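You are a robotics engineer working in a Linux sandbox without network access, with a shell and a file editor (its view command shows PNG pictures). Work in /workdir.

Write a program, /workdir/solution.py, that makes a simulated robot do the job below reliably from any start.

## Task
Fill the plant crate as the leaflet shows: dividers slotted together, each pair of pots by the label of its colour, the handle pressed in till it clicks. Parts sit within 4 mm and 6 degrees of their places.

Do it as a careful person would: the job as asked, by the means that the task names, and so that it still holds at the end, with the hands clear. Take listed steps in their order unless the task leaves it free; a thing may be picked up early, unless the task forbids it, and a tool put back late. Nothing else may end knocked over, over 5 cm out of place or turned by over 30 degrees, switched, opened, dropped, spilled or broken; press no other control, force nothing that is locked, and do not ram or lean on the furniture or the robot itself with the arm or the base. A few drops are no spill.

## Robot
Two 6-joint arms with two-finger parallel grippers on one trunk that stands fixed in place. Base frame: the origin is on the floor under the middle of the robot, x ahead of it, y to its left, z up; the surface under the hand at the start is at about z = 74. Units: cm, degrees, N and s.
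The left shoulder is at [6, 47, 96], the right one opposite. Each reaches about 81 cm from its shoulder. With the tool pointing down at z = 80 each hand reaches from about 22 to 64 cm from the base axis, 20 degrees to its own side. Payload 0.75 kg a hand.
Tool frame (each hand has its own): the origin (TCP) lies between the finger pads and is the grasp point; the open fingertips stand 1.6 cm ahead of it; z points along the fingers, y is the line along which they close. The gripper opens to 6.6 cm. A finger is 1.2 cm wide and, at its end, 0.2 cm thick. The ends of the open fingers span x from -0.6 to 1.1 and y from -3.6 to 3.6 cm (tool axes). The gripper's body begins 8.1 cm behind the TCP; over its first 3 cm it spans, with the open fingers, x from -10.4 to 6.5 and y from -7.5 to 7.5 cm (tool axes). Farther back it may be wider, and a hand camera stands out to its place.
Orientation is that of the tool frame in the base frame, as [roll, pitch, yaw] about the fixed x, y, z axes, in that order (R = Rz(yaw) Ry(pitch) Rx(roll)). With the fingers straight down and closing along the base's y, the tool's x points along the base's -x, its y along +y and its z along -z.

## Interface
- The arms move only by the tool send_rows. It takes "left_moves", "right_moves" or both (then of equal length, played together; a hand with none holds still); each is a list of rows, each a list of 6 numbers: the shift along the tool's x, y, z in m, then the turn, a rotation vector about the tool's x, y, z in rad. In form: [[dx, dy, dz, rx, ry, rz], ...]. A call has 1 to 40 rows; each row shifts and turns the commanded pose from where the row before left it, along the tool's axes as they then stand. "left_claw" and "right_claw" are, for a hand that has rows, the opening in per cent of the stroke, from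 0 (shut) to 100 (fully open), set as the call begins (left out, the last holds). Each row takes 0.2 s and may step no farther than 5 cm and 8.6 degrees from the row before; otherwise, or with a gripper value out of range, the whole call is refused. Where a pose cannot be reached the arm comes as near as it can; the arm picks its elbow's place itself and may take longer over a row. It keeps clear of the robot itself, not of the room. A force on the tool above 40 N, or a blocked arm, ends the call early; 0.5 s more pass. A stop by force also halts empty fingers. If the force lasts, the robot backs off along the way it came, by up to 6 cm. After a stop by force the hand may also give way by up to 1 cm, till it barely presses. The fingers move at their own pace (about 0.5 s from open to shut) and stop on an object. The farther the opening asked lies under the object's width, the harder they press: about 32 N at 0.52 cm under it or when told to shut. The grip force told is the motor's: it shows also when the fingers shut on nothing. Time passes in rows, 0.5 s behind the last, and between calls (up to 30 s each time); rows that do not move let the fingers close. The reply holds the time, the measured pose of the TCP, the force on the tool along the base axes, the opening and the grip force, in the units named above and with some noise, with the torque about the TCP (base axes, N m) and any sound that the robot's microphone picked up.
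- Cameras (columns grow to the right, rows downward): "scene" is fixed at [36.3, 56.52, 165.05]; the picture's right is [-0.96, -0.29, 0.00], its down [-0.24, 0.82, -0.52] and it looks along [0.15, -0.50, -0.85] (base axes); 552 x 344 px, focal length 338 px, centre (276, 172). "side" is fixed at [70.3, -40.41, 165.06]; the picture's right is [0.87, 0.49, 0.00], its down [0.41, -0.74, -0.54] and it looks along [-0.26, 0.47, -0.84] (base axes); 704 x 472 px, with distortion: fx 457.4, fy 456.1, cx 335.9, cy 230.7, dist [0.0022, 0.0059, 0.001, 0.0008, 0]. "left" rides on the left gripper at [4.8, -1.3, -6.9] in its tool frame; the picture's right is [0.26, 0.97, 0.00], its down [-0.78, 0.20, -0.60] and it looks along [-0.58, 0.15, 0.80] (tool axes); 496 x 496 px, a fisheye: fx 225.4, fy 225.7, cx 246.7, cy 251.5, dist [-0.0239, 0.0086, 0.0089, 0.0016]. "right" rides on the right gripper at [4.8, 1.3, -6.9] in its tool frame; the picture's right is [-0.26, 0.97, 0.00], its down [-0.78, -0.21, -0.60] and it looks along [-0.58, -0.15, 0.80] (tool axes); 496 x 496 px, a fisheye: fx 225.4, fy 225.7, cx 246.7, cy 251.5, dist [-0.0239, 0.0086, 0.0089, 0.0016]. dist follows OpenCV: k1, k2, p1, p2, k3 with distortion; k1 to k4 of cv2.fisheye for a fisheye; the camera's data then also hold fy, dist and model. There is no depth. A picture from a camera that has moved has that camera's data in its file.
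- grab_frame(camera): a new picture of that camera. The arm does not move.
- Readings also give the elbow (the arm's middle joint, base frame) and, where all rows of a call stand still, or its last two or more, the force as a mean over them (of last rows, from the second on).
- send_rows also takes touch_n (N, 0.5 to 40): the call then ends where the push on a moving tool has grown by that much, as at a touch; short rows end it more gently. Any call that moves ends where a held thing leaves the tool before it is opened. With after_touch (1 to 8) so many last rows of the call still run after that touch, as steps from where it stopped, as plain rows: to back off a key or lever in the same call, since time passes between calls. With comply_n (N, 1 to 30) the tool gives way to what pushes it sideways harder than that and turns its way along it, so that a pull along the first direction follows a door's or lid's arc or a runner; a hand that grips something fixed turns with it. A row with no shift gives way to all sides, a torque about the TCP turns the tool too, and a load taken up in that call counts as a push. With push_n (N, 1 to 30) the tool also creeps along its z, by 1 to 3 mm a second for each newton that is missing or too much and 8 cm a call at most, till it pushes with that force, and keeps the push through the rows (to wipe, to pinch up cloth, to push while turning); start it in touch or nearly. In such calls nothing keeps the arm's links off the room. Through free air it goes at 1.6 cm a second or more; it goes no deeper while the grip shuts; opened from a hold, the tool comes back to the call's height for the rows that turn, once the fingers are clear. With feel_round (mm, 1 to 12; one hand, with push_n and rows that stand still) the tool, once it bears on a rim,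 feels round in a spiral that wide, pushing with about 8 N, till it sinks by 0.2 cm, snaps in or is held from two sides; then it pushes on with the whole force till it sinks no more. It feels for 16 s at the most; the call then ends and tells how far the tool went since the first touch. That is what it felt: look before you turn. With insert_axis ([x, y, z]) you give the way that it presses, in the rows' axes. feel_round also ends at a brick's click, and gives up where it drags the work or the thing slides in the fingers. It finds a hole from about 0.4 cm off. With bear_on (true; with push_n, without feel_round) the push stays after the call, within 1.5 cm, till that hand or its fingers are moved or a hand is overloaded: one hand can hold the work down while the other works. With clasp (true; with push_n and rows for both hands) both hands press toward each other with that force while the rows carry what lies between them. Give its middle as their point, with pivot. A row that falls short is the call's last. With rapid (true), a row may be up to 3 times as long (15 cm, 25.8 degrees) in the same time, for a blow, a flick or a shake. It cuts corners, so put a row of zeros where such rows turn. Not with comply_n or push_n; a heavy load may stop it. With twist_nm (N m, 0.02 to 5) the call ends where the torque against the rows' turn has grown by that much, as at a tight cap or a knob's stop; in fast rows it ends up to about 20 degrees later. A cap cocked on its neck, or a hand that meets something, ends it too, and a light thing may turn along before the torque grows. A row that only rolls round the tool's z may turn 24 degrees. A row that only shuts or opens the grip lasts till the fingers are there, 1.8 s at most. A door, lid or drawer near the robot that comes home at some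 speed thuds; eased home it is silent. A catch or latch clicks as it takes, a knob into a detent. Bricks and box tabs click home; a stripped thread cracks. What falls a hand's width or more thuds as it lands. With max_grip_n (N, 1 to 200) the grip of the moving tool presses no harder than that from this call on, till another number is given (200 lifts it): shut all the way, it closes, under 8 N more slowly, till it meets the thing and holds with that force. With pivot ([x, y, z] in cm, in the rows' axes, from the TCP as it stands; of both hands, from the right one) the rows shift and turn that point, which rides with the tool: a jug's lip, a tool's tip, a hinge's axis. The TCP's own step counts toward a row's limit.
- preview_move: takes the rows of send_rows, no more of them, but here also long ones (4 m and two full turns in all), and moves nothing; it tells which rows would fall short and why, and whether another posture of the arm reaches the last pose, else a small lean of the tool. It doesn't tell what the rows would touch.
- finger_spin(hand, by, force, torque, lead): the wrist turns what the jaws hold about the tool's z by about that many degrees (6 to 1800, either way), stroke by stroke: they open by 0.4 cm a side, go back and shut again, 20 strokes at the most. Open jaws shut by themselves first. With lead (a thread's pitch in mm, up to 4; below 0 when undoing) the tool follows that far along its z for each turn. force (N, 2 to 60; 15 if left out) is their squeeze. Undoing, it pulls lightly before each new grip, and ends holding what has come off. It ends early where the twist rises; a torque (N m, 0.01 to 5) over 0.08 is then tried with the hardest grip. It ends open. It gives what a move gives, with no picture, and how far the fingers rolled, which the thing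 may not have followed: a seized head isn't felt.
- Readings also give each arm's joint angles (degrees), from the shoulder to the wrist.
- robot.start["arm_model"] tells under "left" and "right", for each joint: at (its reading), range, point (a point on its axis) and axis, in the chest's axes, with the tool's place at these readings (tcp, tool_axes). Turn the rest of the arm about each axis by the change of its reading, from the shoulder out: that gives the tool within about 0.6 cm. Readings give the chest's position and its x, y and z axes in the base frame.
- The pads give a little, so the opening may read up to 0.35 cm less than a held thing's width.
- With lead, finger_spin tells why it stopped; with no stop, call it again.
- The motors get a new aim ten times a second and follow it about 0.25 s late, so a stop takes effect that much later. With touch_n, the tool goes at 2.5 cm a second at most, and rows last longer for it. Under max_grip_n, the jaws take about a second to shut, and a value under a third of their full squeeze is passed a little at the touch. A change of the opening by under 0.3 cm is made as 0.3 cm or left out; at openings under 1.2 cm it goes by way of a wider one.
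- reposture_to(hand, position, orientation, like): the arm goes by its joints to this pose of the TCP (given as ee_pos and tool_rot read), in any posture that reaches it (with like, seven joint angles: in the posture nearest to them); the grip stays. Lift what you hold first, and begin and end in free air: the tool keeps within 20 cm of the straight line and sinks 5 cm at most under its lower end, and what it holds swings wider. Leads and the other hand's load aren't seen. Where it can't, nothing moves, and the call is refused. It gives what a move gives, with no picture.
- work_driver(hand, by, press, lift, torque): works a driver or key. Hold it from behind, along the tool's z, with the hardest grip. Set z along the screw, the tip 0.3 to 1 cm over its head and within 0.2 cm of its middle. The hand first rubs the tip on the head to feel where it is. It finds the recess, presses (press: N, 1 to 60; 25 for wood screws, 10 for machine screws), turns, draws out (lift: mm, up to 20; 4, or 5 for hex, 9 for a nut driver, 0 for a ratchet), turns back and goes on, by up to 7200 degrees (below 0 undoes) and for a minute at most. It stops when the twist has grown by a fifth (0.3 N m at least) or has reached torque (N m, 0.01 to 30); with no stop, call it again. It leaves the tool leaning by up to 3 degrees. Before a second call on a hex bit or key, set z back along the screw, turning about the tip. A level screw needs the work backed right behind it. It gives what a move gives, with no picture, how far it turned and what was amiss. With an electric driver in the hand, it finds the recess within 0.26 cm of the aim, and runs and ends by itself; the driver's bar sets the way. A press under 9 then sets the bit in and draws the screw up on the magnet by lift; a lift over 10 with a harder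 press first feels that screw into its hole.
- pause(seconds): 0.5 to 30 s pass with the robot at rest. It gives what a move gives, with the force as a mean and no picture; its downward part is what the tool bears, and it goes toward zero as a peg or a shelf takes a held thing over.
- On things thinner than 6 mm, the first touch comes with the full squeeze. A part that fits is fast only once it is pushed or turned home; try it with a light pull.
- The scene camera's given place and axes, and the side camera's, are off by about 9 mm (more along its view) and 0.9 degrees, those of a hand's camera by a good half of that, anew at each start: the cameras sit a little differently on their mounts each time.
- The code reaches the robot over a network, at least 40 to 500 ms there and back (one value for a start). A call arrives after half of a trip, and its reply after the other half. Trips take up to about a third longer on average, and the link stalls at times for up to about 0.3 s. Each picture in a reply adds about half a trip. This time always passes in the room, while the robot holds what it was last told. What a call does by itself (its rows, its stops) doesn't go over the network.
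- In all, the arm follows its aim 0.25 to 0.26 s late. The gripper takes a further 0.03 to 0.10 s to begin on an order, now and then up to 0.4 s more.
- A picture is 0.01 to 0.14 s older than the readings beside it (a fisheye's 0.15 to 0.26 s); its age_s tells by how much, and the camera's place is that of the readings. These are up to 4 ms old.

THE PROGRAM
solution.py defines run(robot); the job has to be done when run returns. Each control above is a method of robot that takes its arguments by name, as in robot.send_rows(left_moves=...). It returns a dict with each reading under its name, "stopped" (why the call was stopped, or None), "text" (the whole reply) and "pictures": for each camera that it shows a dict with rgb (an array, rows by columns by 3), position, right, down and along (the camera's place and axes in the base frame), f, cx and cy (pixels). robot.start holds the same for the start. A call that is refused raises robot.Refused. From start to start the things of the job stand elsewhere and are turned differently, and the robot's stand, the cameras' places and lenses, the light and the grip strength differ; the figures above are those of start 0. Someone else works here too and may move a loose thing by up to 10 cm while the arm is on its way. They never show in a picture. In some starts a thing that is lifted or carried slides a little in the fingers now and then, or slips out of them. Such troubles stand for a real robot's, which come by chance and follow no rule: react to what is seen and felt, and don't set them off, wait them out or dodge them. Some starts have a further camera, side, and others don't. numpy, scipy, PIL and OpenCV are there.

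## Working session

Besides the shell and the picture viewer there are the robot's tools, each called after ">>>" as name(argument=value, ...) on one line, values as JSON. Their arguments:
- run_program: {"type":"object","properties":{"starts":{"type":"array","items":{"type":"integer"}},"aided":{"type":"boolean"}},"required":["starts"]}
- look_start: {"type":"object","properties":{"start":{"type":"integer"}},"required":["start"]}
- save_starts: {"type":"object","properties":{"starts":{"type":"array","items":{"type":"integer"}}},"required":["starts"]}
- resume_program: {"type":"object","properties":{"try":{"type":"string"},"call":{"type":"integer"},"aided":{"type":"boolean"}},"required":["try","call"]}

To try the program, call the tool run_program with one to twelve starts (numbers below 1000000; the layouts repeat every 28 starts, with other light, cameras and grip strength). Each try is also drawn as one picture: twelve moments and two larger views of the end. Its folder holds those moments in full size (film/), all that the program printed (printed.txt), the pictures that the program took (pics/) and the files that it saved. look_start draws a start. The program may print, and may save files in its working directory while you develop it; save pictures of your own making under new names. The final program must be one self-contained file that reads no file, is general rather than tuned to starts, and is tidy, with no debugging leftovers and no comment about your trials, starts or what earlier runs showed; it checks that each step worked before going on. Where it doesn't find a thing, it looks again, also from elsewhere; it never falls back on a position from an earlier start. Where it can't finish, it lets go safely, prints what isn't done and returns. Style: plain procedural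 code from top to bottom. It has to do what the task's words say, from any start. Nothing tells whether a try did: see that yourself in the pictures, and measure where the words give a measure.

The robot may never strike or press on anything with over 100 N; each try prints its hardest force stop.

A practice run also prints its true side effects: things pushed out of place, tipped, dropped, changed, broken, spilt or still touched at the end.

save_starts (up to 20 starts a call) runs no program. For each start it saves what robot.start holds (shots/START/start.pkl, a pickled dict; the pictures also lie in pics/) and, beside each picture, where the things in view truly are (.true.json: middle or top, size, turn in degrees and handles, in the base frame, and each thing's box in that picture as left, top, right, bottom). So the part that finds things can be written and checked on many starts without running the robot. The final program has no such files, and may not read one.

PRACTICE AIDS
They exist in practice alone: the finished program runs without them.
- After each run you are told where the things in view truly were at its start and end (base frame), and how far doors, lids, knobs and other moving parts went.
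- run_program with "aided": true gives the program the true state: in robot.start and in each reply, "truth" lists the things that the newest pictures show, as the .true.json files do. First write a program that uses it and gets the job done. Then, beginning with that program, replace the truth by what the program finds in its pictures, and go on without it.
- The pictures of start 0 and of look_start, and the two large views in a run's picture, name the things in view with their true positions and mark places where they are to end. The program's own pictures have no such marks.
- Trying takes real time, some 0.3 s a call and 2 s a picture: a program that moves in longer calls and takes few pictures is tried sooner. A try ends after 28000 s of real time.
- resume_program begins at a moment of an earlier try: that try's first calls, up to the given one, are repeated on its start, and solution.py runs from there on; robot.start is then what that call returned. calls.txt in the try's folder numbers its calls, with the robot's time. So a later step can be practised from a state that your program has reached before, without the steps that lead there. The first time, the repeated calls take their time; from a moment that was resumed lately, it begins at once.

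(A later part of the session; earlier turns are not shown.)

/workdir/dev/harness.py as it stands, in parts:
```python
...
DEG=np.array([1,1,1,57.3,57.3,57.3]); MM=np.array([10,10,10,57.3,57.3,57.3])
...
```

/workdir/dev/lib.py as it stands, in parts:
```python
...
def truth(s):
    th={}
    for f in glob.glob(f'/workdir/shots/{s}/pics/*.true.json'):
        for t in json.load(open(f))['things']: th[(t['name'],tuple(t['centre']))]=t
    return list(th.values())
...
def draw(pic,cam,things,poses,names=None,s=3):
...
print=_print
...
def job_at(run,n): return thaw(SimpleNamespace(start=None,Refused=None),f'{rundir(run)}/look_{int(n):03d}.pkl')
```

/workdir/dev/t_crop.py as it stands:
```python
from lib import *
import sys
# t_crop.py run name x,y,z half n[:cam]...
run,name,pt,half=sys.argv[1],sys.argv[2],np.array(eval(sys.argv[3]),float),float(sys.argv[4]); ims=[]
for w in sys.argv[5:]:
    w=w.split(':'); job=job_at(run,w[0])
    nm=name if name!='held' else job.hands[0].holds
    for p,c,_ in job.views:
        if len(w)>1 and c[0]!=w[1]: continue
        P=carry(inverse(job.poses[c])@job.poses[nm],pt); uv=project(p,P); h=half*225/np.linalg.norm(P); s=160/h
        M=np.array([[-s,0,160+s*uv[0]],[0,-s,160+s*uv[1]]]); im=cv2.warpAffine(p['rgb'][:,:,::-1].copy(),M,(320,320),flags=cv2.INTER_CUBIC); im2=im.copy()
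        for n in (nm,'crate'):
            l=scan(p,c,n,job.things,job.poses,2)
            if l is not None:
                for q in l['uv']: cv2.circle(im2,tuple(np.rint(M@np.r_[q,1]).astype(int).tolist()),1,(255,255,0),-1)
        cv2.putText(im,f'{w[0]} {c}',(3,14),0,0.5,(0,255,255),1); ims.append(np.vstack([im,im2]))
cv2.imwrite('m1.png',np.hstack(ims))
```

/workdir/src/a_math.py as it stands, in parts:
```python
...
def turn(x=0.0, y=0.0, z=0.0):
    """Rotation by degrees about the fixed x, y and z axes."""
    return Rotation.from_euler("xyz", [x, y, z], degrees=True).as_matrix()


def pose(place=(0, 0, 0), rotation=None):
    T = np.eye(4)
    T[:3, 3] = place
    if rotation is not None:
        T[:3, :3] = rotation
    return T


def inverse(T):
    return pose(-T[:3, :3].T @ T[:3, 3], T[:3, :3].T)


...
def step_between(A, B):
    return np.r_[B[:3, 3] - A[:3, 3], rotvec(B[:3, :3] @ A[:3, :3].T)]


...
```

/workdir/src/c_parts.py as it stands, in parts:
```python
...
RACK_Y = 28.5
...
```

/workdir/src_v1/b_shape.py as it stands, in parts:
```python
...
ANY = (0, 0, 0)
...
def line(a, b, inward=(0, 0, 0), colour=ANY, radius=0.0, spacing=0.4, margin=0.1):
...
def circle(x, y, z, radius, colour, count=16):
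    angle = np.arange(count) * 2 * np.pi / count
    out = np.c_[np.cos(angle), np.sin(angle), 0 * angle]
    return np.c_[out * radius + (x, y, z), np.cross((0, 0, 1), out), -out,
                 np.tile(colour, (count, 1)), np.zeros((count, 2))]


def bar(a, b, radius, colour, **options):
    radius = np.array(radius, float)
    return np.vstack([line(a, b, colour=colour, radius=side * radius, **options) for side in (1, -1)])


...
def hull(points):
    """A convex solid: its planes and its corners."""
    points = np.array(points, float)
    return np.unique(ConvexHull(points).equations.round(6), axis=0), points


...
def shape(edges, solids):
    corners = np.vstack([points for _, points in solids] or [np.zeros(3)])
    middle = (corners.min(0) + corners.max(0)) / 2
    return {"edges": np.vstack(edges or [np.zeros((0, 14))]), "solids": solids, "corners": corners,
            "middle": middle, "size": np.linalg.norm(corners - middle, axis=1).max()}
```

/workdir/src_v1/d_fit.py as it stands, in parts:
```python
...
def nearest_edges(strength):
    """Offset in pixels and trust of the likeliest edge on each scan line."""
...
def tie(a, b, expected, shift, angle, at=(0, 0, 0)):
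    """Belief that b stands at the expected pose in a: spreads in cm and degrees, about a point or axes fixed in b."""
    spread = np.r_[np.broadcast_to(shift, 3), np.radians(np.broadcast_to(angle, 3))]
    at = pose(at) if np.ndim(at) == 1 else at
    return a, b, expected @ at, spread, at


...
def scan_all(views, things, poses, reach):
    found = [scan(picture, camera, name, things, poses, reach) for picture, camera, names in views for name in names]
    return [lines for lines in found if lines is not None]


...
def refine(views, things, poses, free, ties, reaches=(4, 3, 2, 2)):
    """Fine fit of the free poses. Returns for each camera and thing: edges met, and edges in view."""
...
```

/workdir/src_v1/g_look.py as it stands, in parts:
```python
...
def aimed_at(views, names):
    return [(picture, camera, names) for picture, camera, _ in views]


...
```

View /workdir/dev/m1.png

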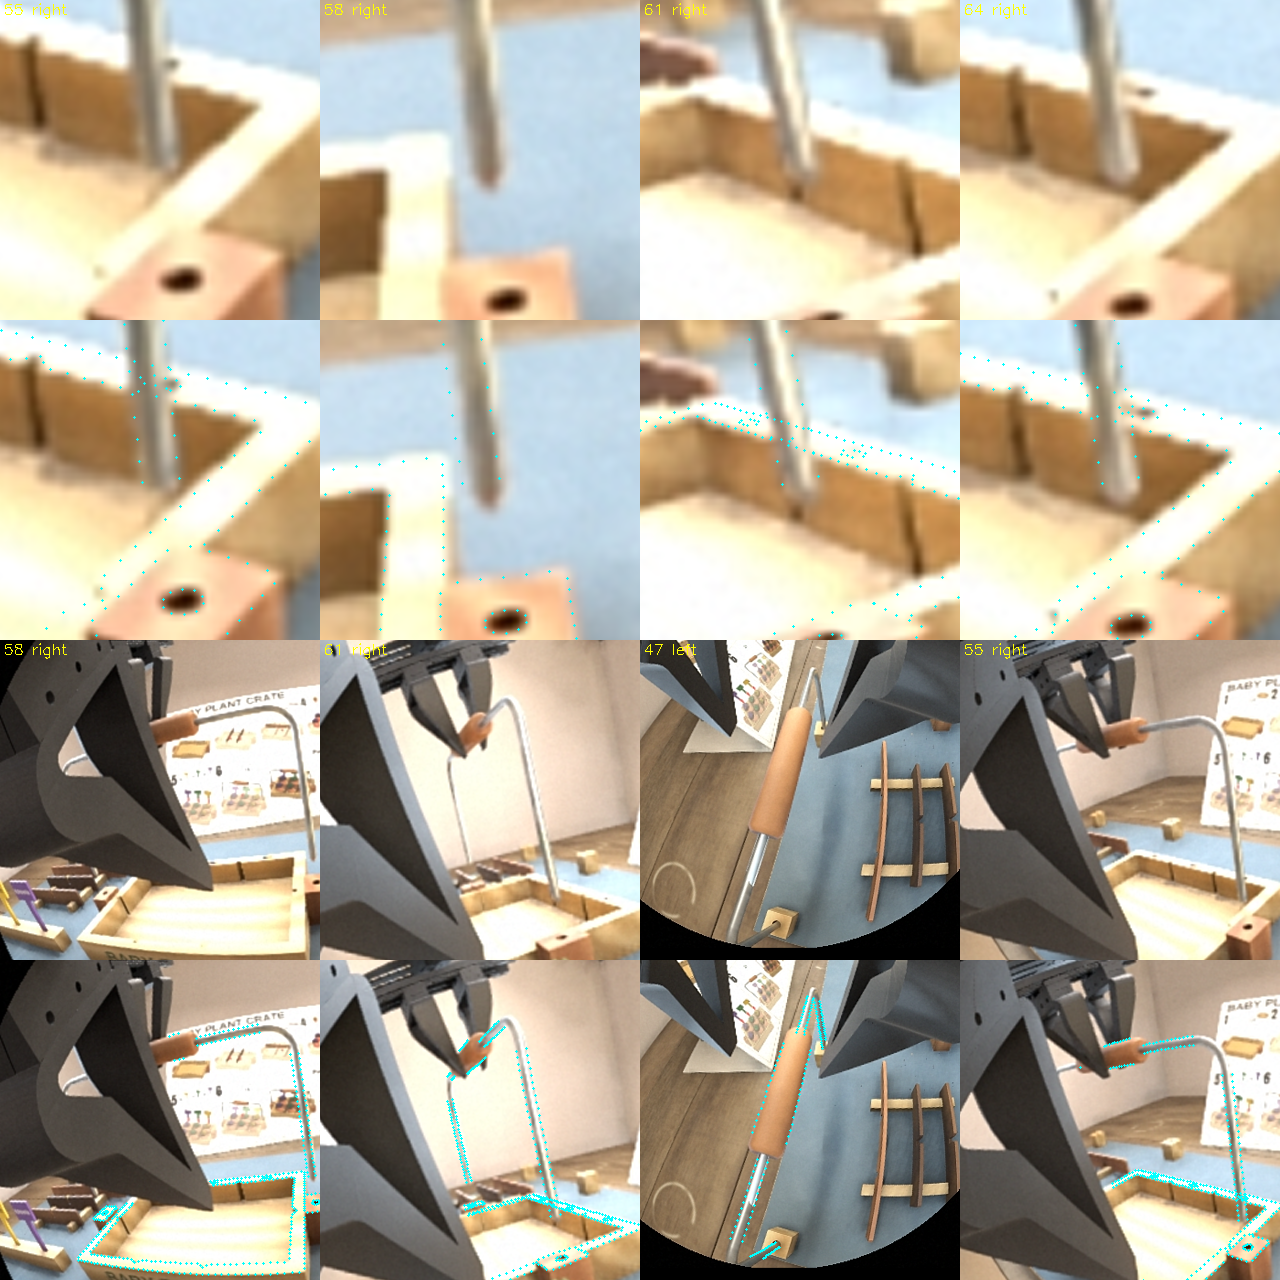

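```bash
cd /workdir/dev; cat > cal6.py <<'EOF'
from lib import *
def hshape(p):
    rb,hb,rw,H,S,rc,z0=[p[k] for k in('rb','hb','rw','H','S','rc','z0')]
    edges=[bar((0,-3.7,H),(0,3.7,H),rb,ANY)]
    for s in(1,-1):
        arc=[(0,s*(S-rc+rc*np.cos(a)),H-rc+rc*np.sin(a)) for a in np.linspace(0,np.pi/2,5)]
        way=[(0,s*S,z0+0.5)]+arc+[(0,s*4.6,H)]
        edges+=[bar(a,b,rw,ANY) for a,b in zip(way,way[1:])]
        edges+=[line((-.05,s*S,z0),(.05,s*S,z0),margin=0),line((0,s*S-.05,z0),(0,s*S+.05,z0),margin=0)]*2
        ang=np.linspace(0,2*np.pi,16,endpoint=False); c=circle(0,0,0,rb-0.08,ANY,16); Rm=turn(x=90)
        c[:,:3]=c[:,:3]@Rm.T+(0,s*hb,H); c[:,3:6]=c[:,3:6]@Rm.T; edges.append(c)
    ring=circle(0,0,0,rb-0.1,ANY,8)[:,:2]
    return shape(edges,[hull([(x,y,H+z) for x,z in ring for y in(-hb+.05,hb-.05)])])
sets=[]
for run,ns in(('025_3',(32,35,38,41)),('025_21',(55,58,61,64)),('025_3',(24,10)),('025_21',(47,10)),('019_3',(422,16))):
    views=[];poses={};things={}
    for n in ns:
        try: job=job_at(run,n)
        except Exception as e: print(run,n,'none'); continue
        if not poses: poses={k:job.poses[k] for k in('board','crate','handle')}; things={k:job.things[k] for k in('board','crate')}; first=True
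        for p,c,_ in job.views:
            if c=='left' and not first and len(ns)>2: continue
            if c=='right' and len(ns)==2: continue
            k=f'{c}{n}'; poses[k]=job.poses[c] if len(ns)==2 else poses['crate']@inverse(job.poses['crate'])@job.poses[c]; views.append((p,k,['board','crate','handle'] if first or len(ns)>2 else ['board','handle']))
            things['g'+k]=job.things[c]; poses['g'+k]=poses[k]
        first=False
    sets.append((views,things,poses))
def score(p,keep=False):
    tot=0;cnt=0
    for views,things,poses in sets:
        things['handle']=hshape(p); P=poses if keep else dict(poses); free=['handle']+[v[1] for v in views]
        ties=[tie('board',k,inverse(P['board'])@P[k],0.3 if k=='handle' else 0.05,2 if k=='handle' else 0.15) for k in free]
        refine(views,things,P,free,ties,(6,4,3,2) if keep else (3,2))
        for l in scan_all(aimed_at(views,['handle']),things,P,3):
            o,t=nearest_edges(l['strength']); tot+=(t*np.exp(-o**2/0.5)).sum(); cnt+=len(o)
    return tot/cnt
p=dict(rb=.9,hb=4.2,rw=.27,H=12.6,S=11.9,rc=1.8,z0=-.2); st=dict(rb=.03,hb=.12,rw=.015,H=.12,S=.06,rc=.25,z0=.12)
for it in range(3):
    print(score(p,True),p)
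    for k in p:
        if k=='H': continue
        vals=p[k]+st[k]*np.arange(-2,3); sc=[score({**p,k:v}) for v in vals]; p[k]=round(float(vals[np.argmax(sc)]),3)
        if it==2: print(k,vals,np.round(sc,3).tolist())
print(score(p,True),p)
for views,things,poses in sets[2:]: print(step_between(poses['board']@pose((13,RACK_Y,0)),poses['handle'])*DEG)
ims=[draw(v[0],v[1],s[1],s[2],['handle'],s=2)[::-1,::-1][200:] for s,i in((sets[0],0),(sets[3],0),(sets[1],3)) for v in [s[0][i]]]
cv2.imwrite('m1.png',np.hstack([i[:,250:750] for i in ims]))
EOF
time python3 cal6.py
```

```text
0.3420237957232496 {'rb': 0.9, 'hb': 4.2, 'rw': 0.27, 'H': 12.6, 'S': 11.9, 'rc': 1.8, 'z0': -0.2}
0.371602687612567 {'rb': 0.96, 'hb': 4.32, 'rw': 0.24, 'H': 12.6, 'S': 11.84, 'rc': 1.8, 'z0': -0.08}
0.3886732023141506 {'rb': 0.96, 'hb': 4.44, 'rw': 0.24, 'H': 12.6, 'S': 11.84, 'rc': 2.05, 'z0': 0.16}
rb [0.9  0.93 0.96 0.99 1.02] [0.389, 0.392, 0.393, 0.385, 0.376]
hb [4.2  4.32 4.44 4.56 4.68] [0.374, 0.382, 0.393, 0.387, 0.388]
rw [0.21 0.22 0.24 0.26 0.27] [0.389, 0.39, 0.393, 0.386, 0.379]
S [11.72 11.78 11.84 11.9  11.96] [0.384, 0.388, 0.393, 0.391, 0.384]
rc [1.55 1.8  2.05 2.3  2.55] [0.376, 0.391, 0.393, 0.385, 0.379]
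z0 [-0.08  0.04  0.16  0.28  0.4 ] [0.391, 0.391, 0.393, 0.39, 0.389]
0.3920156764181431 {'rb': 0.96, 'hb': 4.44, 'rw': 0.24, 'H': 12.6, 'S': 11.84, 'rc': 2.05, 'z0': 0.16}
[ 0.02 -0.07  0.45 -0.7  -2.46  0.01]
[-0.03 -0.12  0.48 -0.41 -1.88  0.05]
[ 0.07 -0.09  0.64 -0.28 -3.81  0.19]
real	0m32.279s
user	0m57.924s
sys	0m0.087s
```

View /workdir/dev/m1.png

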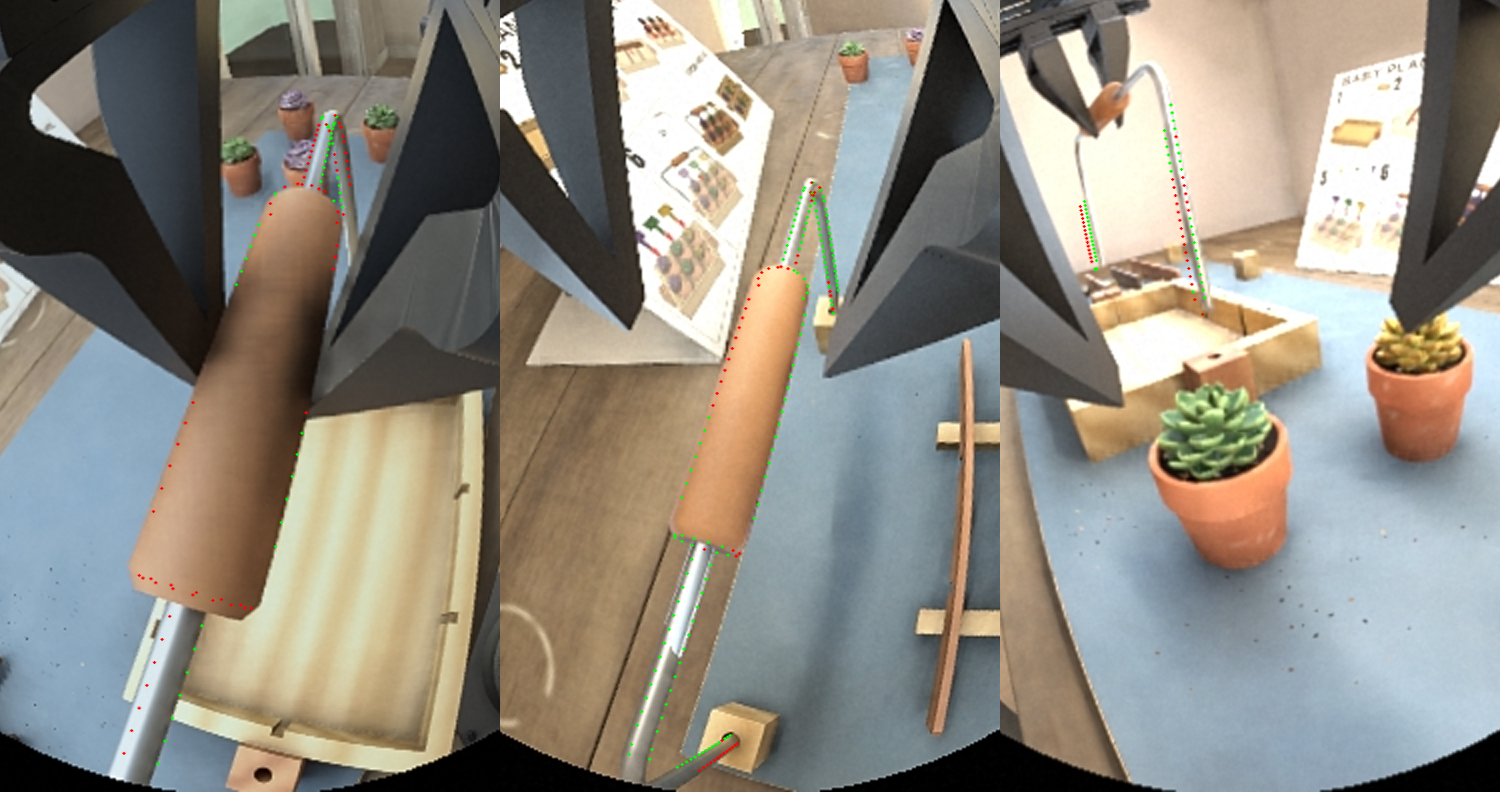

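```bash
cd /workdir/dev; python3 - <<'EOF'
from lib import *
for t in truth(21):
    if any(w in t['name'] for w in('handle','label','crate','board')): print({k:v for k,v in t.items() if k!='box'})
EOF
python3 t_crop.py 025_3 handle 0,3.7,12.6 2.5 24:l 27:l 29:l 38:l; ls ../runs/025_3* 2>/dev/null; ls ../runs/025_start3/pics | tail -8
```

```text
{'name': 'purple label', 'centre': [31.5, 20.8, 79.8], 'size': [4.2, 0.3, 8.6], 'yaw': -90.0, 'tilt': 0, 'foot_top_z': [75.5, 84.1]}
{'name': 'green label', 'centre': [31.5, 35.8, 79.8], 'size': [4.2, 0.3, 8.6], 'yaw': -90.0, 'tilt': 0, 'foot_top_z': [75.5, 84.1]}
{'name': 'yellow label', 'centre': [31.5, 28.3, 79.8], 'size': [4.2, 0.3, 8.6], 'yaw': -90.0, 'tilt': 0, 'foot_top_z': [75.5, 84.1]}
{'name': 'crate handle', 'centre': [55.3, 28.3, 82.4], 'size': [24.6, 2.0, 13.5], 'yaw': -90.0, 'tilt': 2, 'foot_top_z': [75.6, 89.1]}
{'name': 'blue potting board', 'centre': [42.5, -0.2, 76.1], 'size': [86.0, 32.0, 4.2], 'yaw': -90.0, 'tilt': 0, 'foot_top_z': [74.0, 78.2]}
{'name': 'plant crate', 'centre': [47.0, -0.2, 77.1], 'size': [26.0, 15.0, 3.8], 'yaw': -90.0, 'tilt': 0, 'foot_top_z': [75.2, 79.0]}
045_left.json
045_left.png
046_right.json
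046_right.png
049_left.json
049_left.png
050_right.json
050_right.png
```

View /workdir/dev/m1.png

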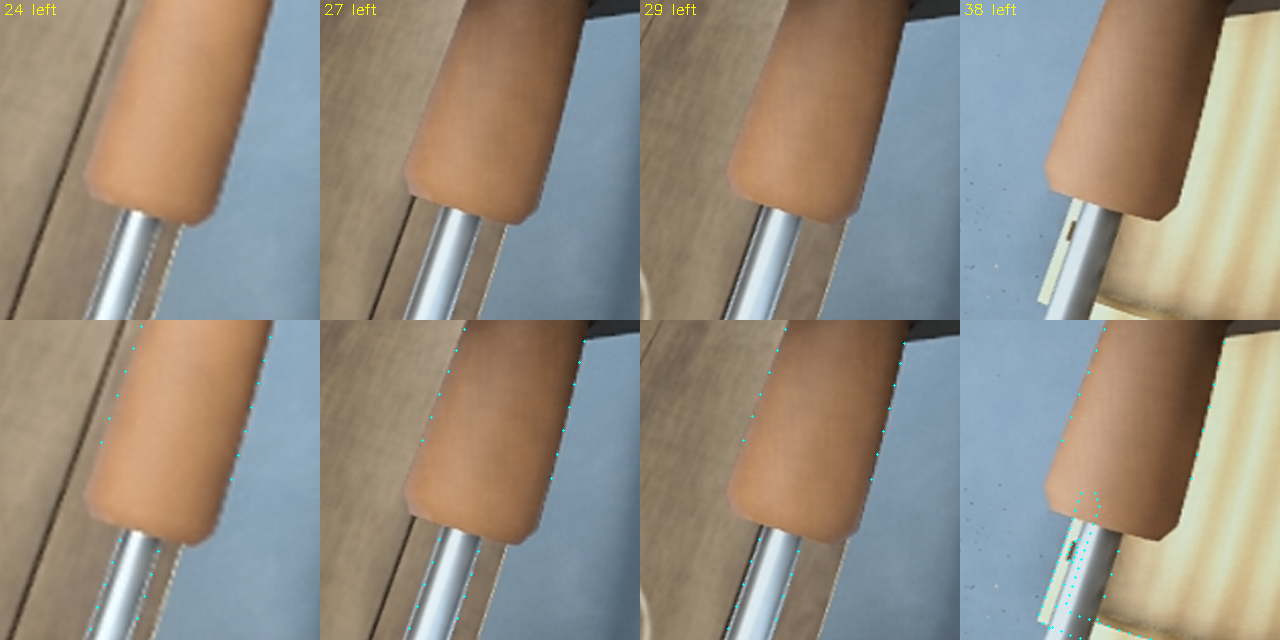

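```bash
cd /workdir && ls -la . src dev && cat mk.sh && wc -l src/*.py
```

```text
.:
total 108
drwxr-xr-x 10 agent agent  4096 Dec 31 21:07 .
drwxr-xr-x 22 root  root   4096 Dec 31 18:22 ..
drwxr-xr-x  2 agent agent  4096 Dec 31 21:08 __pycache__
drwxr-xr-x  2 agent agent  4096 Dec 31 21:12 dev
-rwxr-xr-x  1 agent agent   133 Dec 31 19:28 mk.sh
drwxr-xr-x  2 agent agent  4096 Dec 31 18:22 pics
drwxr-xr-x 38 agent agent  4096 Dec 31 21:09 runs
drwxr-xr-x 30 agent agent  4096 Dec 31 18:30 shots
-rw-r--r--  1 agent agent 63053 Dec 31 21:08 solution.py
drwxr-xr-x  2 agent agent  4096 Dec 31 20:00 src
drwxr-xr-x  2 agent agent  4096 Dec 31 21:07 src_v1
drwxr-xr-x  3 agent agent  4096 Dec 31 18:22 start0

dev:
total 106604
drwxr-xr-x  2 agent agent    4096 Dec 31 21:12 .
drwxr-xr-x 10 agent agent    4096 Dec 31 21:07 ..
-rw-r--r--  1 agent agent     713 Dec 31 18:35 an1.py
-rw-r--r--  1 agent agent    2199 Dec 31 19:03 an2.py
-rw-r--r--  1 agent agent    1054 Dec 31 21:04 an3.py
-rw-r--r--  1 agent agent    1514 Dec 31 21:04 an4.py
-rw-r--r--  1 agent agent   11156 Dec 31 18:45 cal1.pkl
-rw-r--r--  1 agent agent    1629 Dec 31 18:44 cal1.py
-rw-r--r--  1 agent agent    9301 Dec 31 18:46 cal2.pkl
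-rw-r--r--  1 agent agent    2624 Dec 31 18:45 cal2.py
-rw-r--r--  1 agent agent    1097 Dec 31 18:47 cal3.py
-rw-r--r--  1 agent agent    3178 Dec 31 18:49 cal4.py
-rw-r--r--  1 agent agent    2665 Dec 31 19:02 cal5.py
-rw-r--r--  1 agent agent    2946 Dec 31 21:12 cal6.py
-rw-r--r--  1 agent agent    3444 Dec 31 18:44 calmodel.py
-rw-r--r--  1 agent agent    2622 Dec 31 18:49 cam.py
-rw-r--r--  1 agent agent    1538 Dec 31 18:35 exp_base.py
-rw-r--r--  1 agent agent    2596 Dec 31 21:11 harness.py
-rw-r--r--  1 agent agent    1131 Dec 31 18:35 kin.py
-rw-r--r--  1 agent agent    1585 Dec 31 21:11 lib.py
-rw-r--r--  1 agent agent  877858 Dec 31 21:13 m1.png
-rw-r--r--  1 agent agent  815153 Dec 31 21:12 m2.png
-rw-r--r--  1 agent agent 3954694 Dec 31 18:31 m3.png
-rw-r--r--  1 agent agent     680 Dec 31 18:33 mont.py
-rw-r--r--  1 agent agent 2113777 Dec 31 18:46 o_004_002.png
-rw-r--r--  1 agent agent 1988634 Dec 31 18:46 o_004_005.png
-rw-r--r--  1 agent agent 2059995 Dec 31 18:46 o_004_007.png
-rw-r--r--  1 agent agent 2050462 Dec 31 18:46 o_004_011.png
-rw-r--r--  1 agent agent 2095420 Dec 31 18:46 o_004_013.png
-rw-r--r--  1 agent agent 2021335 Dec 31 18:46 o_004_017.png
-rw-r--r--  1 agent agent 2068617 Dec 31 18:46 o_004_019.png
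-rw-r--r--  1 agent agent 2113598 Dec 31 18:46 o_004_024.png
-rw-r--r--  1 agent agent 2081380 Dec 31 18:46 o_004_026.png
-rw-r--r--  1 agent agent 2095189 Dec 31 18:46 o_004_029.png
-rw-r--r--  1 agent agent 2019566 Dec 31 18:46 o_004_031.png
-rw-r--r--  1 agent agent 2006985 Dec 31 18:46 o_004_035.png
-rw-r--r--  1 agent agent 1940671 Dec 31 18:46 o_004_037.png
-rw-r--r--  1 agent agent 1974535 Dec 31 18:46 o_004_039.png
-rw-r--r--  1 agent agent 2008055 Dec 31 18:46 o_004_043.png
-rw-r--r--  1 agent agent 2004610 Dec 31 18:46 o_004_045.png
-rw-r--r--  1 agent agent 2047683 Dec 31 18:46 o_004_049.png
-rw-r--r--  1 agent agent 2035194 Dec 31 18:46 o_007_005.png
-rw-r--r--  1 agent agent 2068899 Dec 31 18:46 o_007_007.png
-rw-r--r--  1 agent agent 2071914 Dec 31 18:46 o_007_010.png
-rw-r--r--  1 agent agent 2045196 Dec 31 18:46 o_007_013.png
-rw-r--r--  1 agent agent 2121844 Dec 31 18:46 o_007_015.png
-rw-r--r--  1 agent agent 2109058 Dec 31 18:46 o_007_018.png
-rw-r--r--  1 agent agent 2191317 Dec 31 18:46 o_007_020.png
-rw-r--r--  1 agent agent 2256739 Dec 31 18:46 o_007_023.png
-rw-r--r--  1 agent agent 2230710 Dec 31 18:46 o_007_025.png
-rw-r--r--  1 agent agent 2216766 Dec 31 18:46 o_007_027.png
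-rw-r--r--  1 agent agent 2210910 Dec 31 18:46 o_007_030.png
-rw-r--r--  1 agent agent 2025625 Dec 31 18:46 o_007_032.png
-rw-r--r--  1 agent agent 1929626 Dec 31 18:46 o_007_035.png
-rw-r--r--  1 agent agent 1921510 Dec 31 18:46 o_007_039.png
-rw-r--r--  1 agent agent 1929766 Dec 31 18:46 o_007_041.png
-rw-r--r--  1 agent agent 1928769 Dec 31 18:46 o_007_044.png
-rw-r--r--  1 agent agent 1981769 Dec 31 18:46 o_007_046.png
-rw-r--r--  1 agent agent 2024894 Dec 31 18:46 o_007_050.png
-rw-r--r--  1 agent agent 2049466 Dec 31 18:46 o_007_052.png
-rw-r--r--  1 agent agent 1962490 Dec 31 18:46 o_007_055.png
-rw-r--r--  1 agent agent 1986708 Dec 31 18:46 o_007_057.png
-rw-r--r--  1 agent agent 1982459 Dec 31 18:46 o_007_059.png
-rw-r--r--  1 agent agent 2117343 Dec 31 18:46 o_007_063.png
-rw-r--r--  1 agent agent 2342394 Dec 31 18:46 o_007_066.png
-rw-r--r--  1 agent agent 2020154 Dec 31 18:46 o_007_068.png
-rw-r--r--  1 agent agent 2057626 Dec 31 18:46 o_007_072.png
-rw-r--r--  1 agent agent 2005188 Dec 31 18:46 o_007_075.png
-rw-r--r--  1 agent agent 2131308 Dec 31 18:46 o_007_079.png
-rw-r--r--  1 agent agent 2069873 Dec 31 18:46 o_007_081.png
-rw-r--r--  1 agent agent 2106196 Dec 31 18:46 o_007_084.png
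-rw-r--r--  1 agent agent 2253522 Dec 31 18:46 o_007_086.png
-rw-r--r--  1 agent agent 2086204 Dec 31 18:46 o_007_089.png
-rw-r--r--  1 agent agent 2061727 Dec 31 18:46 o_007_091.png
-rw-r--r--  1 agent agent    1138 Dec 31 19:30 show.py
-rw-r--r--  1 agent agent     565 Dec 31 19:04 t_board.py
-rw-r--r--  1 agent agent     992 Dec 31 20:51 t_crop.py
-rw-r--r--  1 agent agent     822 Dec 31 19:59 t_hand.py
-rw-r--r--  1 agent agent    1479 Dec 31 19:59 t_reach.py
-rw-r--r--  1 agent agent    1451 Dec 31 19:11 t_survey.py
-rw-r--r--  1 agent agent     617 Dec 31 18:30 tab.py
-rw-r--r--  1 agent agent    1621 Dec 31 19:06 x1.py
-rw-r--r--  1 agent agent     825 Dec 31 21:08 x10.py
-rw-r--r--  1 agent agent    1116 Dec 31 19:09 x2.py
-rw-r--r--  1 agent agent    1699 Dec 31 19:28 x3.py
-rw-r--r--  1 agent agent    2177 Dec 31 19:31 x4.py
-rw-r--r--  1 agent agent    2578 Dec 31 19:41 x5.py
-rw-r--r--  1 agent agent     769 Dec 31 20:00 x6.py
-rw-r--r--  1 agent agent      76 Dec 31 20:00 x7.py
-rw-r--r--  1 agent agent    1858 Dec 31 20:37 x8.py
-rw-r--r--  1 agent agent    1402 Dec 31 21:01 x9.py

src:
total 88
drwxr-xr-x  2 agent agent  4096 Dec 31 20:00 .
drwxr-xr-x 10 agent agent  4096 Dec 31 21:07 ..
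-rw-r--r--  1 agent agent  1683 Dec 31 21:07 a_math.py
-rw-r--r--  1 agent agent  2998 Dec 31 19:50 b_shape.py
-rw-r--r--  1 agent agent  5266 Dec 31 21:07 c_parts.py
-rw-r--r--  1 agent agent  9732 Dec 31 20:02 d_fit.py
-rw-r--r--  1 agent agent  8359 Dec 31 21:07 e_arm.py
-rw-r--r--  1 agent agent  2049 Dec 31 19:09 f_find.py
-rw-r--r--  1 agent agent 10175 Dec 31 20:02 g_look.py
-rw-r--r--  1 agent agent  5710 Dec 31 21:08 h_track.py
-rw-r--r--  1 agent agent  2975 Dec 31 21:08 i_handle.py
-rw-r--r--  1 agent agent 10043 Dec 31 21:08 j_task.py
#!/bin/sh
# mk.sh experiment.py
cd /workdir; cat src/[a-y]_*.py dev/harness.py "$@" > solution.py; python3 -m py_compile solution.py
   68 src/a_math.py
   72 src/b_shape.py
  106 src/c_parts.py
  200 src/d_fit.py
  194 src/e_arm.py
   50 src/f_find.py
  208 src/g_look.py
  119 src/h_track.py
   80 src/i_handle.py
  224 src/j_task.py
 1321 total
```

```bash
cd /workdir && cat src/a_math.py src/b_shape.py src/c_parts.py
```

```text
from functools import lru_cache
from types import SimpleNamespace

import numpy as np
import cv2
from scipy.optimize import linear_sum_assignment
from scipy.spatial import ConvexHull
from scipy.spatial.transform import Rotation
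from scipy.ndimage import gaussian_filter1d

# ---------------------------------------------------------------- poses (4 x 4, cm)


def turn(x=0.0, y=0.0, z=0.0):
    """Rotation by degrees about the fixed x, y and z axes."""
    return Rotation.from_euler("xyz", [x, y, z], degrees=True).as_matrix()


def pose(place=(0, 0, 0), rotation=None):
    T = np.eye(4)
    T[:3, 3] = place
    if rotation is not None:
        T[:3, :3] = rotation
    return T


def inverse(T):
    return pose(-T[:3, :3].T @ T[:3, 3], T[:3, :3].T)


def carry(T, points):
    return np.asarray(points, float) @ T[:3, :3].T + T[:3, 3]


def rotvec(R):
    return Rotation.from_matrix(R).as_rotvec()


def nudge(T, step):
    """T shifted by step[:3] and turned about its own origin by step[3:], in the outer axes."""
    return pose(T[:3, 3] + step[:3], Rotation.from_rotvec(step[3:]).as_matrix() @ T[:3, :3])


def raised(T, height):
    return pose(T[:3, 3] + (0, 0, height), T[:3, :3])


def backed(T, distance):
    """A tool pose drawn back along its fingers."""
    return T @ pose((0, 0, -distance))


def step_between(A, B):
    return np.r_[B[:3, 3] - A[:3, 3], rotvec(B[:3, :3] @ A[:3, :3].T)]


def heading(T):
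    return np.degrees(np.arctan2(T[1, 0], T[0, 0]))


def unit(v):
    v = np.asarray(v, float)
    return v / (np.linalg.norm(v, axis=-1, keepdims=True) + 1e-12)


def skew(v):
    return np.array([[0, -v[2], v[1]], [v[2], 0, -v[0]], [-v[1], v[0], 0]])


# ---------------------------------------------------------------- shapes
# A shape has edges, which are looked for in pictures, and convex solids, which hide edges.
# An edge sample is a row: point, tangent, way into the face, colour weights, radius, flare.
# The weighted colour rises on the way in; zero weights take any change of colour.
# With a radius the sample is the outline of a round bar or cone about that point; its sign tells the side.

ANY = (0, 0, 0)
BRIGHT = (0.6, 0.4, 0)
DARK = (-0.6, -0.4, 0)
WARM = (0.9, 0.2, -0.9)
BLUE = (-1.2, 0, 1.2)
RED = (1.2, -1.2, 0)


def line(a, b, inward=(0, 0, 0), colour=ANY, radius=0.0, spacing=0.4, margin=0.1):
    a, b = np.array(a, float), np.array(b, float)
    length = np.linalg.norm(b - a)
    count = max(1, int(round(length / spacing)))
    free = max(0.0, 1 - 2 * margin / length)
    share = 0.5 + free * ((np.arange(count) + 0.5) / count - 0.5)
    radius = np.broadcast_to(radius, 2)
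    rows = np.tile(np.r_[a, unit(b - a), inward, colour, 0.0, np.diff(np.abs(radius)) / length], (count, 1))
    rows[:, :3] += share[:, None] * (b - a)
    rows[:, 12] = np.interp(share, [0, 1], radius)
    return rows


def outline(corners, normal, colour, closed=True, **options):
    """Border of a flat face whose corners run anticlockwise about its normal."""
    corners = np.array(corners, float)
    pairs = list(zip(corners, np.roll(corners, -1, axis=0)))
    return np.vstack([line(a, b, np.cross(normal, b - a), colour, **options)
                      for a, b in pairs[:None if closed else -1]])


def rectangle(x0, x1, y0, y1, z, colour, **options):
    return outline([(x0, y0, z), (x1, y0, z), (x1, y1, z), (x0, y1, z)], (0, 0, 1), colour, **options)


def circle(x, y, z, radius, colour, count=16):
    angle = np.arange(count) * 2 * np.pi / count
    out = np.c_[np.cos(angle), np.sin(angle), 0 * angle]
    return np.c_[out * radius + (x, y, z), np.cross((0, 0, 1), out), -out,
                 np.tile(colour, (count, 1)), np.zeros((count, 2))]


def bar(a, b, radius, colour, **options):
    radius = np.array(radius, float)
    return np.vstack([line(a, b, colour=colour, radius=side * radius, **options) for side in (1, -1)])


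def uprights(x0, x1, y0, y1, z0, z1, **options):
    return np.vstack([line((x, y, z0), (x, y, z1), **options) for x in (x0, x1) for y in (y0, y1)])


def hull(points):
    """A convex solid: its planes and its corners."""
    points = np.array(points, float)
    return np.unique(ConvexHull(points).equations.round(6), axis=0), points


def box(x0, x1, y0, y1, z0, z1):
    return hull([(x, y, z) for x in (x0, x1) for y in (y0, y1) for z in (z0, z1)])


def shape(edges, solids):
    corners = np.vstack([points for _, points in solids] or [np.zeros(3)])
    middle = (corners.min(0) + corners.max(0)) / 2
    return {"edges": np.vstack(edges or [np.zeros((0, 14))]), "solids": solids, "corners": corners,
            "middle": middle, "size": np.linalg.norm(corners - middle, axis=1).max()}

# ---------------------------------------------------------------- the kit, each part in its own axes
# Board: origin in the middle of its top. Other parts: origin in the middle of their foot.
# x runs across a part, y along it, z up.

BOARD_TOP = 75.2
BOARD_THICKNESS = 1.2
BOARD_BLUE = (120, 145, 175)
RACK_Y = 28.5
RIM = 3.25
FLOOR = 0.6
POT_RIM = 4.43
POT_RADIUS = 2.25
HANDLE_BAR = 12.6
TIP = 1.664
ROWS = {"purple": 6.6, "green": 0.0, "yellow": -6.6}


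def board_shape():
    edges, solids = [rectangle(-16, 16, -43, 43, 0, BLUE, spacing=1.5)], []
    blocks = [(-12, -10, 0, 10.5, 2.2)]
    blocks += [(-4.5, 6.5, y, 0.5, 1.3) for y in (-5, 5)] + [(11.8, 14.2, y, 1.2, 3.05) for y in (-11.9, 11.9)]
    for x0, x1, y, half, top in blocks:
        span = (x0, x1, RACK_Y + y - half, RACK_Y + y + half)
        edges += [rectangle(*span, top, BRIGHT), uprights(*span, 0.3, top)]
        solids.append(box(*span, 0, top))
    return shape(edges, solids)


def crate_shape():
    x, y, groove, deep = 6.41, 9.72, 0.26, 0.4
    half = [(-x, -y)]
    for at in (-3.3, 3.3):
        half += [(-x, at - groove), (-x - deep, at - groove), (-x - deep, at + groove), (-x, at + groove)]
    half += [(-x, y), (-groove, y), (-groove, y + deep), (groove, y + deep), (groove, y)]
    edges = [rectangle(-7.52, 7.52, -10.83, 10.83, RIM, BRIGHT, spacing=0.5),
             outline([(s * a, s * b, RIM) for s in (1, -1) for a, b in half], (0, 0, 1), BRIGHT, spacing=0.5)]
    edges += [rectangle(6.78, 7.16, at - 0.54, at + 0.54, RIM, DARK) for at in ROWS.values()]
    solids = []
    for s in (1, -1):
        socket = (-1.4, 1.4, *sorted((s * 10.84, s * 13.03)))
        edges += [rectangle(*socket, 3.85, BRIGHT), circle(0, s * 11.92, 3.85, 0.35, DARK, 10)]
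        solids += [box(*socket, 0, 3.85), box(s * x, s * 7.52, -10.83, 10.83, 0, RIM),
                   box(-7.52, 7.52, s * y, s * 10.83, 0, RIM)]
    return shape(edges, solids)


def plate(corners, thickness, pieces, colour):
    """A flat part from its outline in y and z; pieces are the boxes (y0, y1, z0, z1) that fill it."""
    edges = [outline([(x, y, z) for y, z in corners], (1, 0, 0), colour, spacing=0.25)
             for x in (-thickness / 2, thickness / 2)]
    edges += [line((-thickness / 2, y, z), (thickness / 2, y, z), spacing=0.1, margin=0.05) for y, z in corners]
    return shape(edges, [box(-thickness / 2, thickness / 2, *piece) for piece in pieces])


def divider_shape(half, notches, upward):
    root, mouth = 1.3, 2.6 * upward
    comb = [(at + side * 0.25, z) for at in notches for side, z in ((-1, mouth), (-1, root), (1, root), (1, mouth))]
    corners = [(-half, mouth)] + comb + [(half, mouth), (half, 2.6 - mouth), (-half, 2.6 - mouth)]
    teeth = np.reshape([-half] + [at + side * 0.25 for at in notches for side in (-1, 1)] + [half], (-1, 2))
    return plate(corners, 0.4, [(-half, half, root, 2.6 - mouth)] + [(*tooth, 0, 2.6) for tooth in teeth], ANY)


def label_shape():
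    half = [(0.23, 0), (0.5, 0.55), (0.5, 6.22), (2.1, 6.22), (2.1, 8.6)]
    return plate(half + [(-y, z) for y, z in half[::-1]], 0.29, [(-0.5, 0.5, 0.55, 6.3), (-2.1, 2.1, 6.22, 8.6)], ANY)


def handle_shape():
    edges = [bar((0, -3.7, HANDLE_BAR), (0, 3.7, HANDLE_BAR), 1.0, RED)]
    for s in (1, -1):
        edges += [bar((0, s * 11.9, 0.2), (0, s * 11.9, HANDLE_BAR - 2), 0.29, ANY),
                  bar((0, s * 4.5, HANDLE_BAR), (0, s * 9.9, HANDLE_BAR), 0.29, ANY)]
    return shape(edges, [box(-0.65, 0.65, -4, 4, HANDLE_BAR - 0.65, HANDLE_BAR + 0.65)])


@lru_cache
def pot_shape():
    sole = circle(0, 0, 0, 1.63, WARM, 24)
    sole[:, 6:9] = (0, 0, 1)
    edges = [sole, bar((0, 0, 0.2), (0, 0, 3.38), (1.67, POT_RADIUS), WARM, spacing=0.3),
             bar((0, 0, 3.38), (0, 0, POT_RIM), POT_RADIUS, WARM, spacing=0.25),
             circle(0, 0, POT_RIM, POT_RADIUS, WARM, 32), circle(0, 0, POT_RIM, 1.98, DARK, 32)]
    clay, plant = ((0, 1.58), (3.4, 2.15), (POT_RIM - 0.05, 2.15)), ((POT_RIM, 1.8), (5.3, 1.9), (6.1, 1.0))
    return shape(edges, [hull([point for z, radius in rings for point in circle(0, 0, z, radius, ANY, 10)[:, :3]])
                         for rings in (clay, plant)])


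def finger_edges(gap):
    """The edges of the fingers that their camera sees, in the tool's axes."""
    edges = []
    for s in (1, -1):
        y = s * gap / 2
        edges += [line((0.775, y, TIP), (-0.207, y, TIP), (0, 0, -1), DARK, spacing=0.15, margin=0.15),
                  line((-0.207, y, TIP), (-2.23, y + s * 0.557, -4), (1, 0, 0), DARK, spacing=0.3, margin=0.2),
                  line((0.775, y + s * 0.2, TIP), (1.523, y + s * 1.756, -2), (0, -s, 0), DARK,
                       spacing=0.25, margin=0.2)]
    return shape(edges, [])


def gripper_shape(gap, tool):
    """Solids a little larger than the gripper, whose tool frame is at this pose."""
    slices = ((-0.35, 0.9, 0.35, 1.8), (-1.6, 1.7, 1.9, -2), (-2.4, 2.6, 4.2, -4), (-2.4, 2.6, 4.2, -8.1))
    pieces = [[(x, s * (gap / 2 + out), z) for x0, x1, thick, z in pair for x in (x0, x1) for out in (-0.05, thick)]
              for s in (1, -1) for pair in (slices[:2], slices[1:])]
    return shape([], [hull(carry(tool, points)) for points in pieces + [box(-10.4, 3, -7.5, 7.5, -14, -7.6)[1]]])
```

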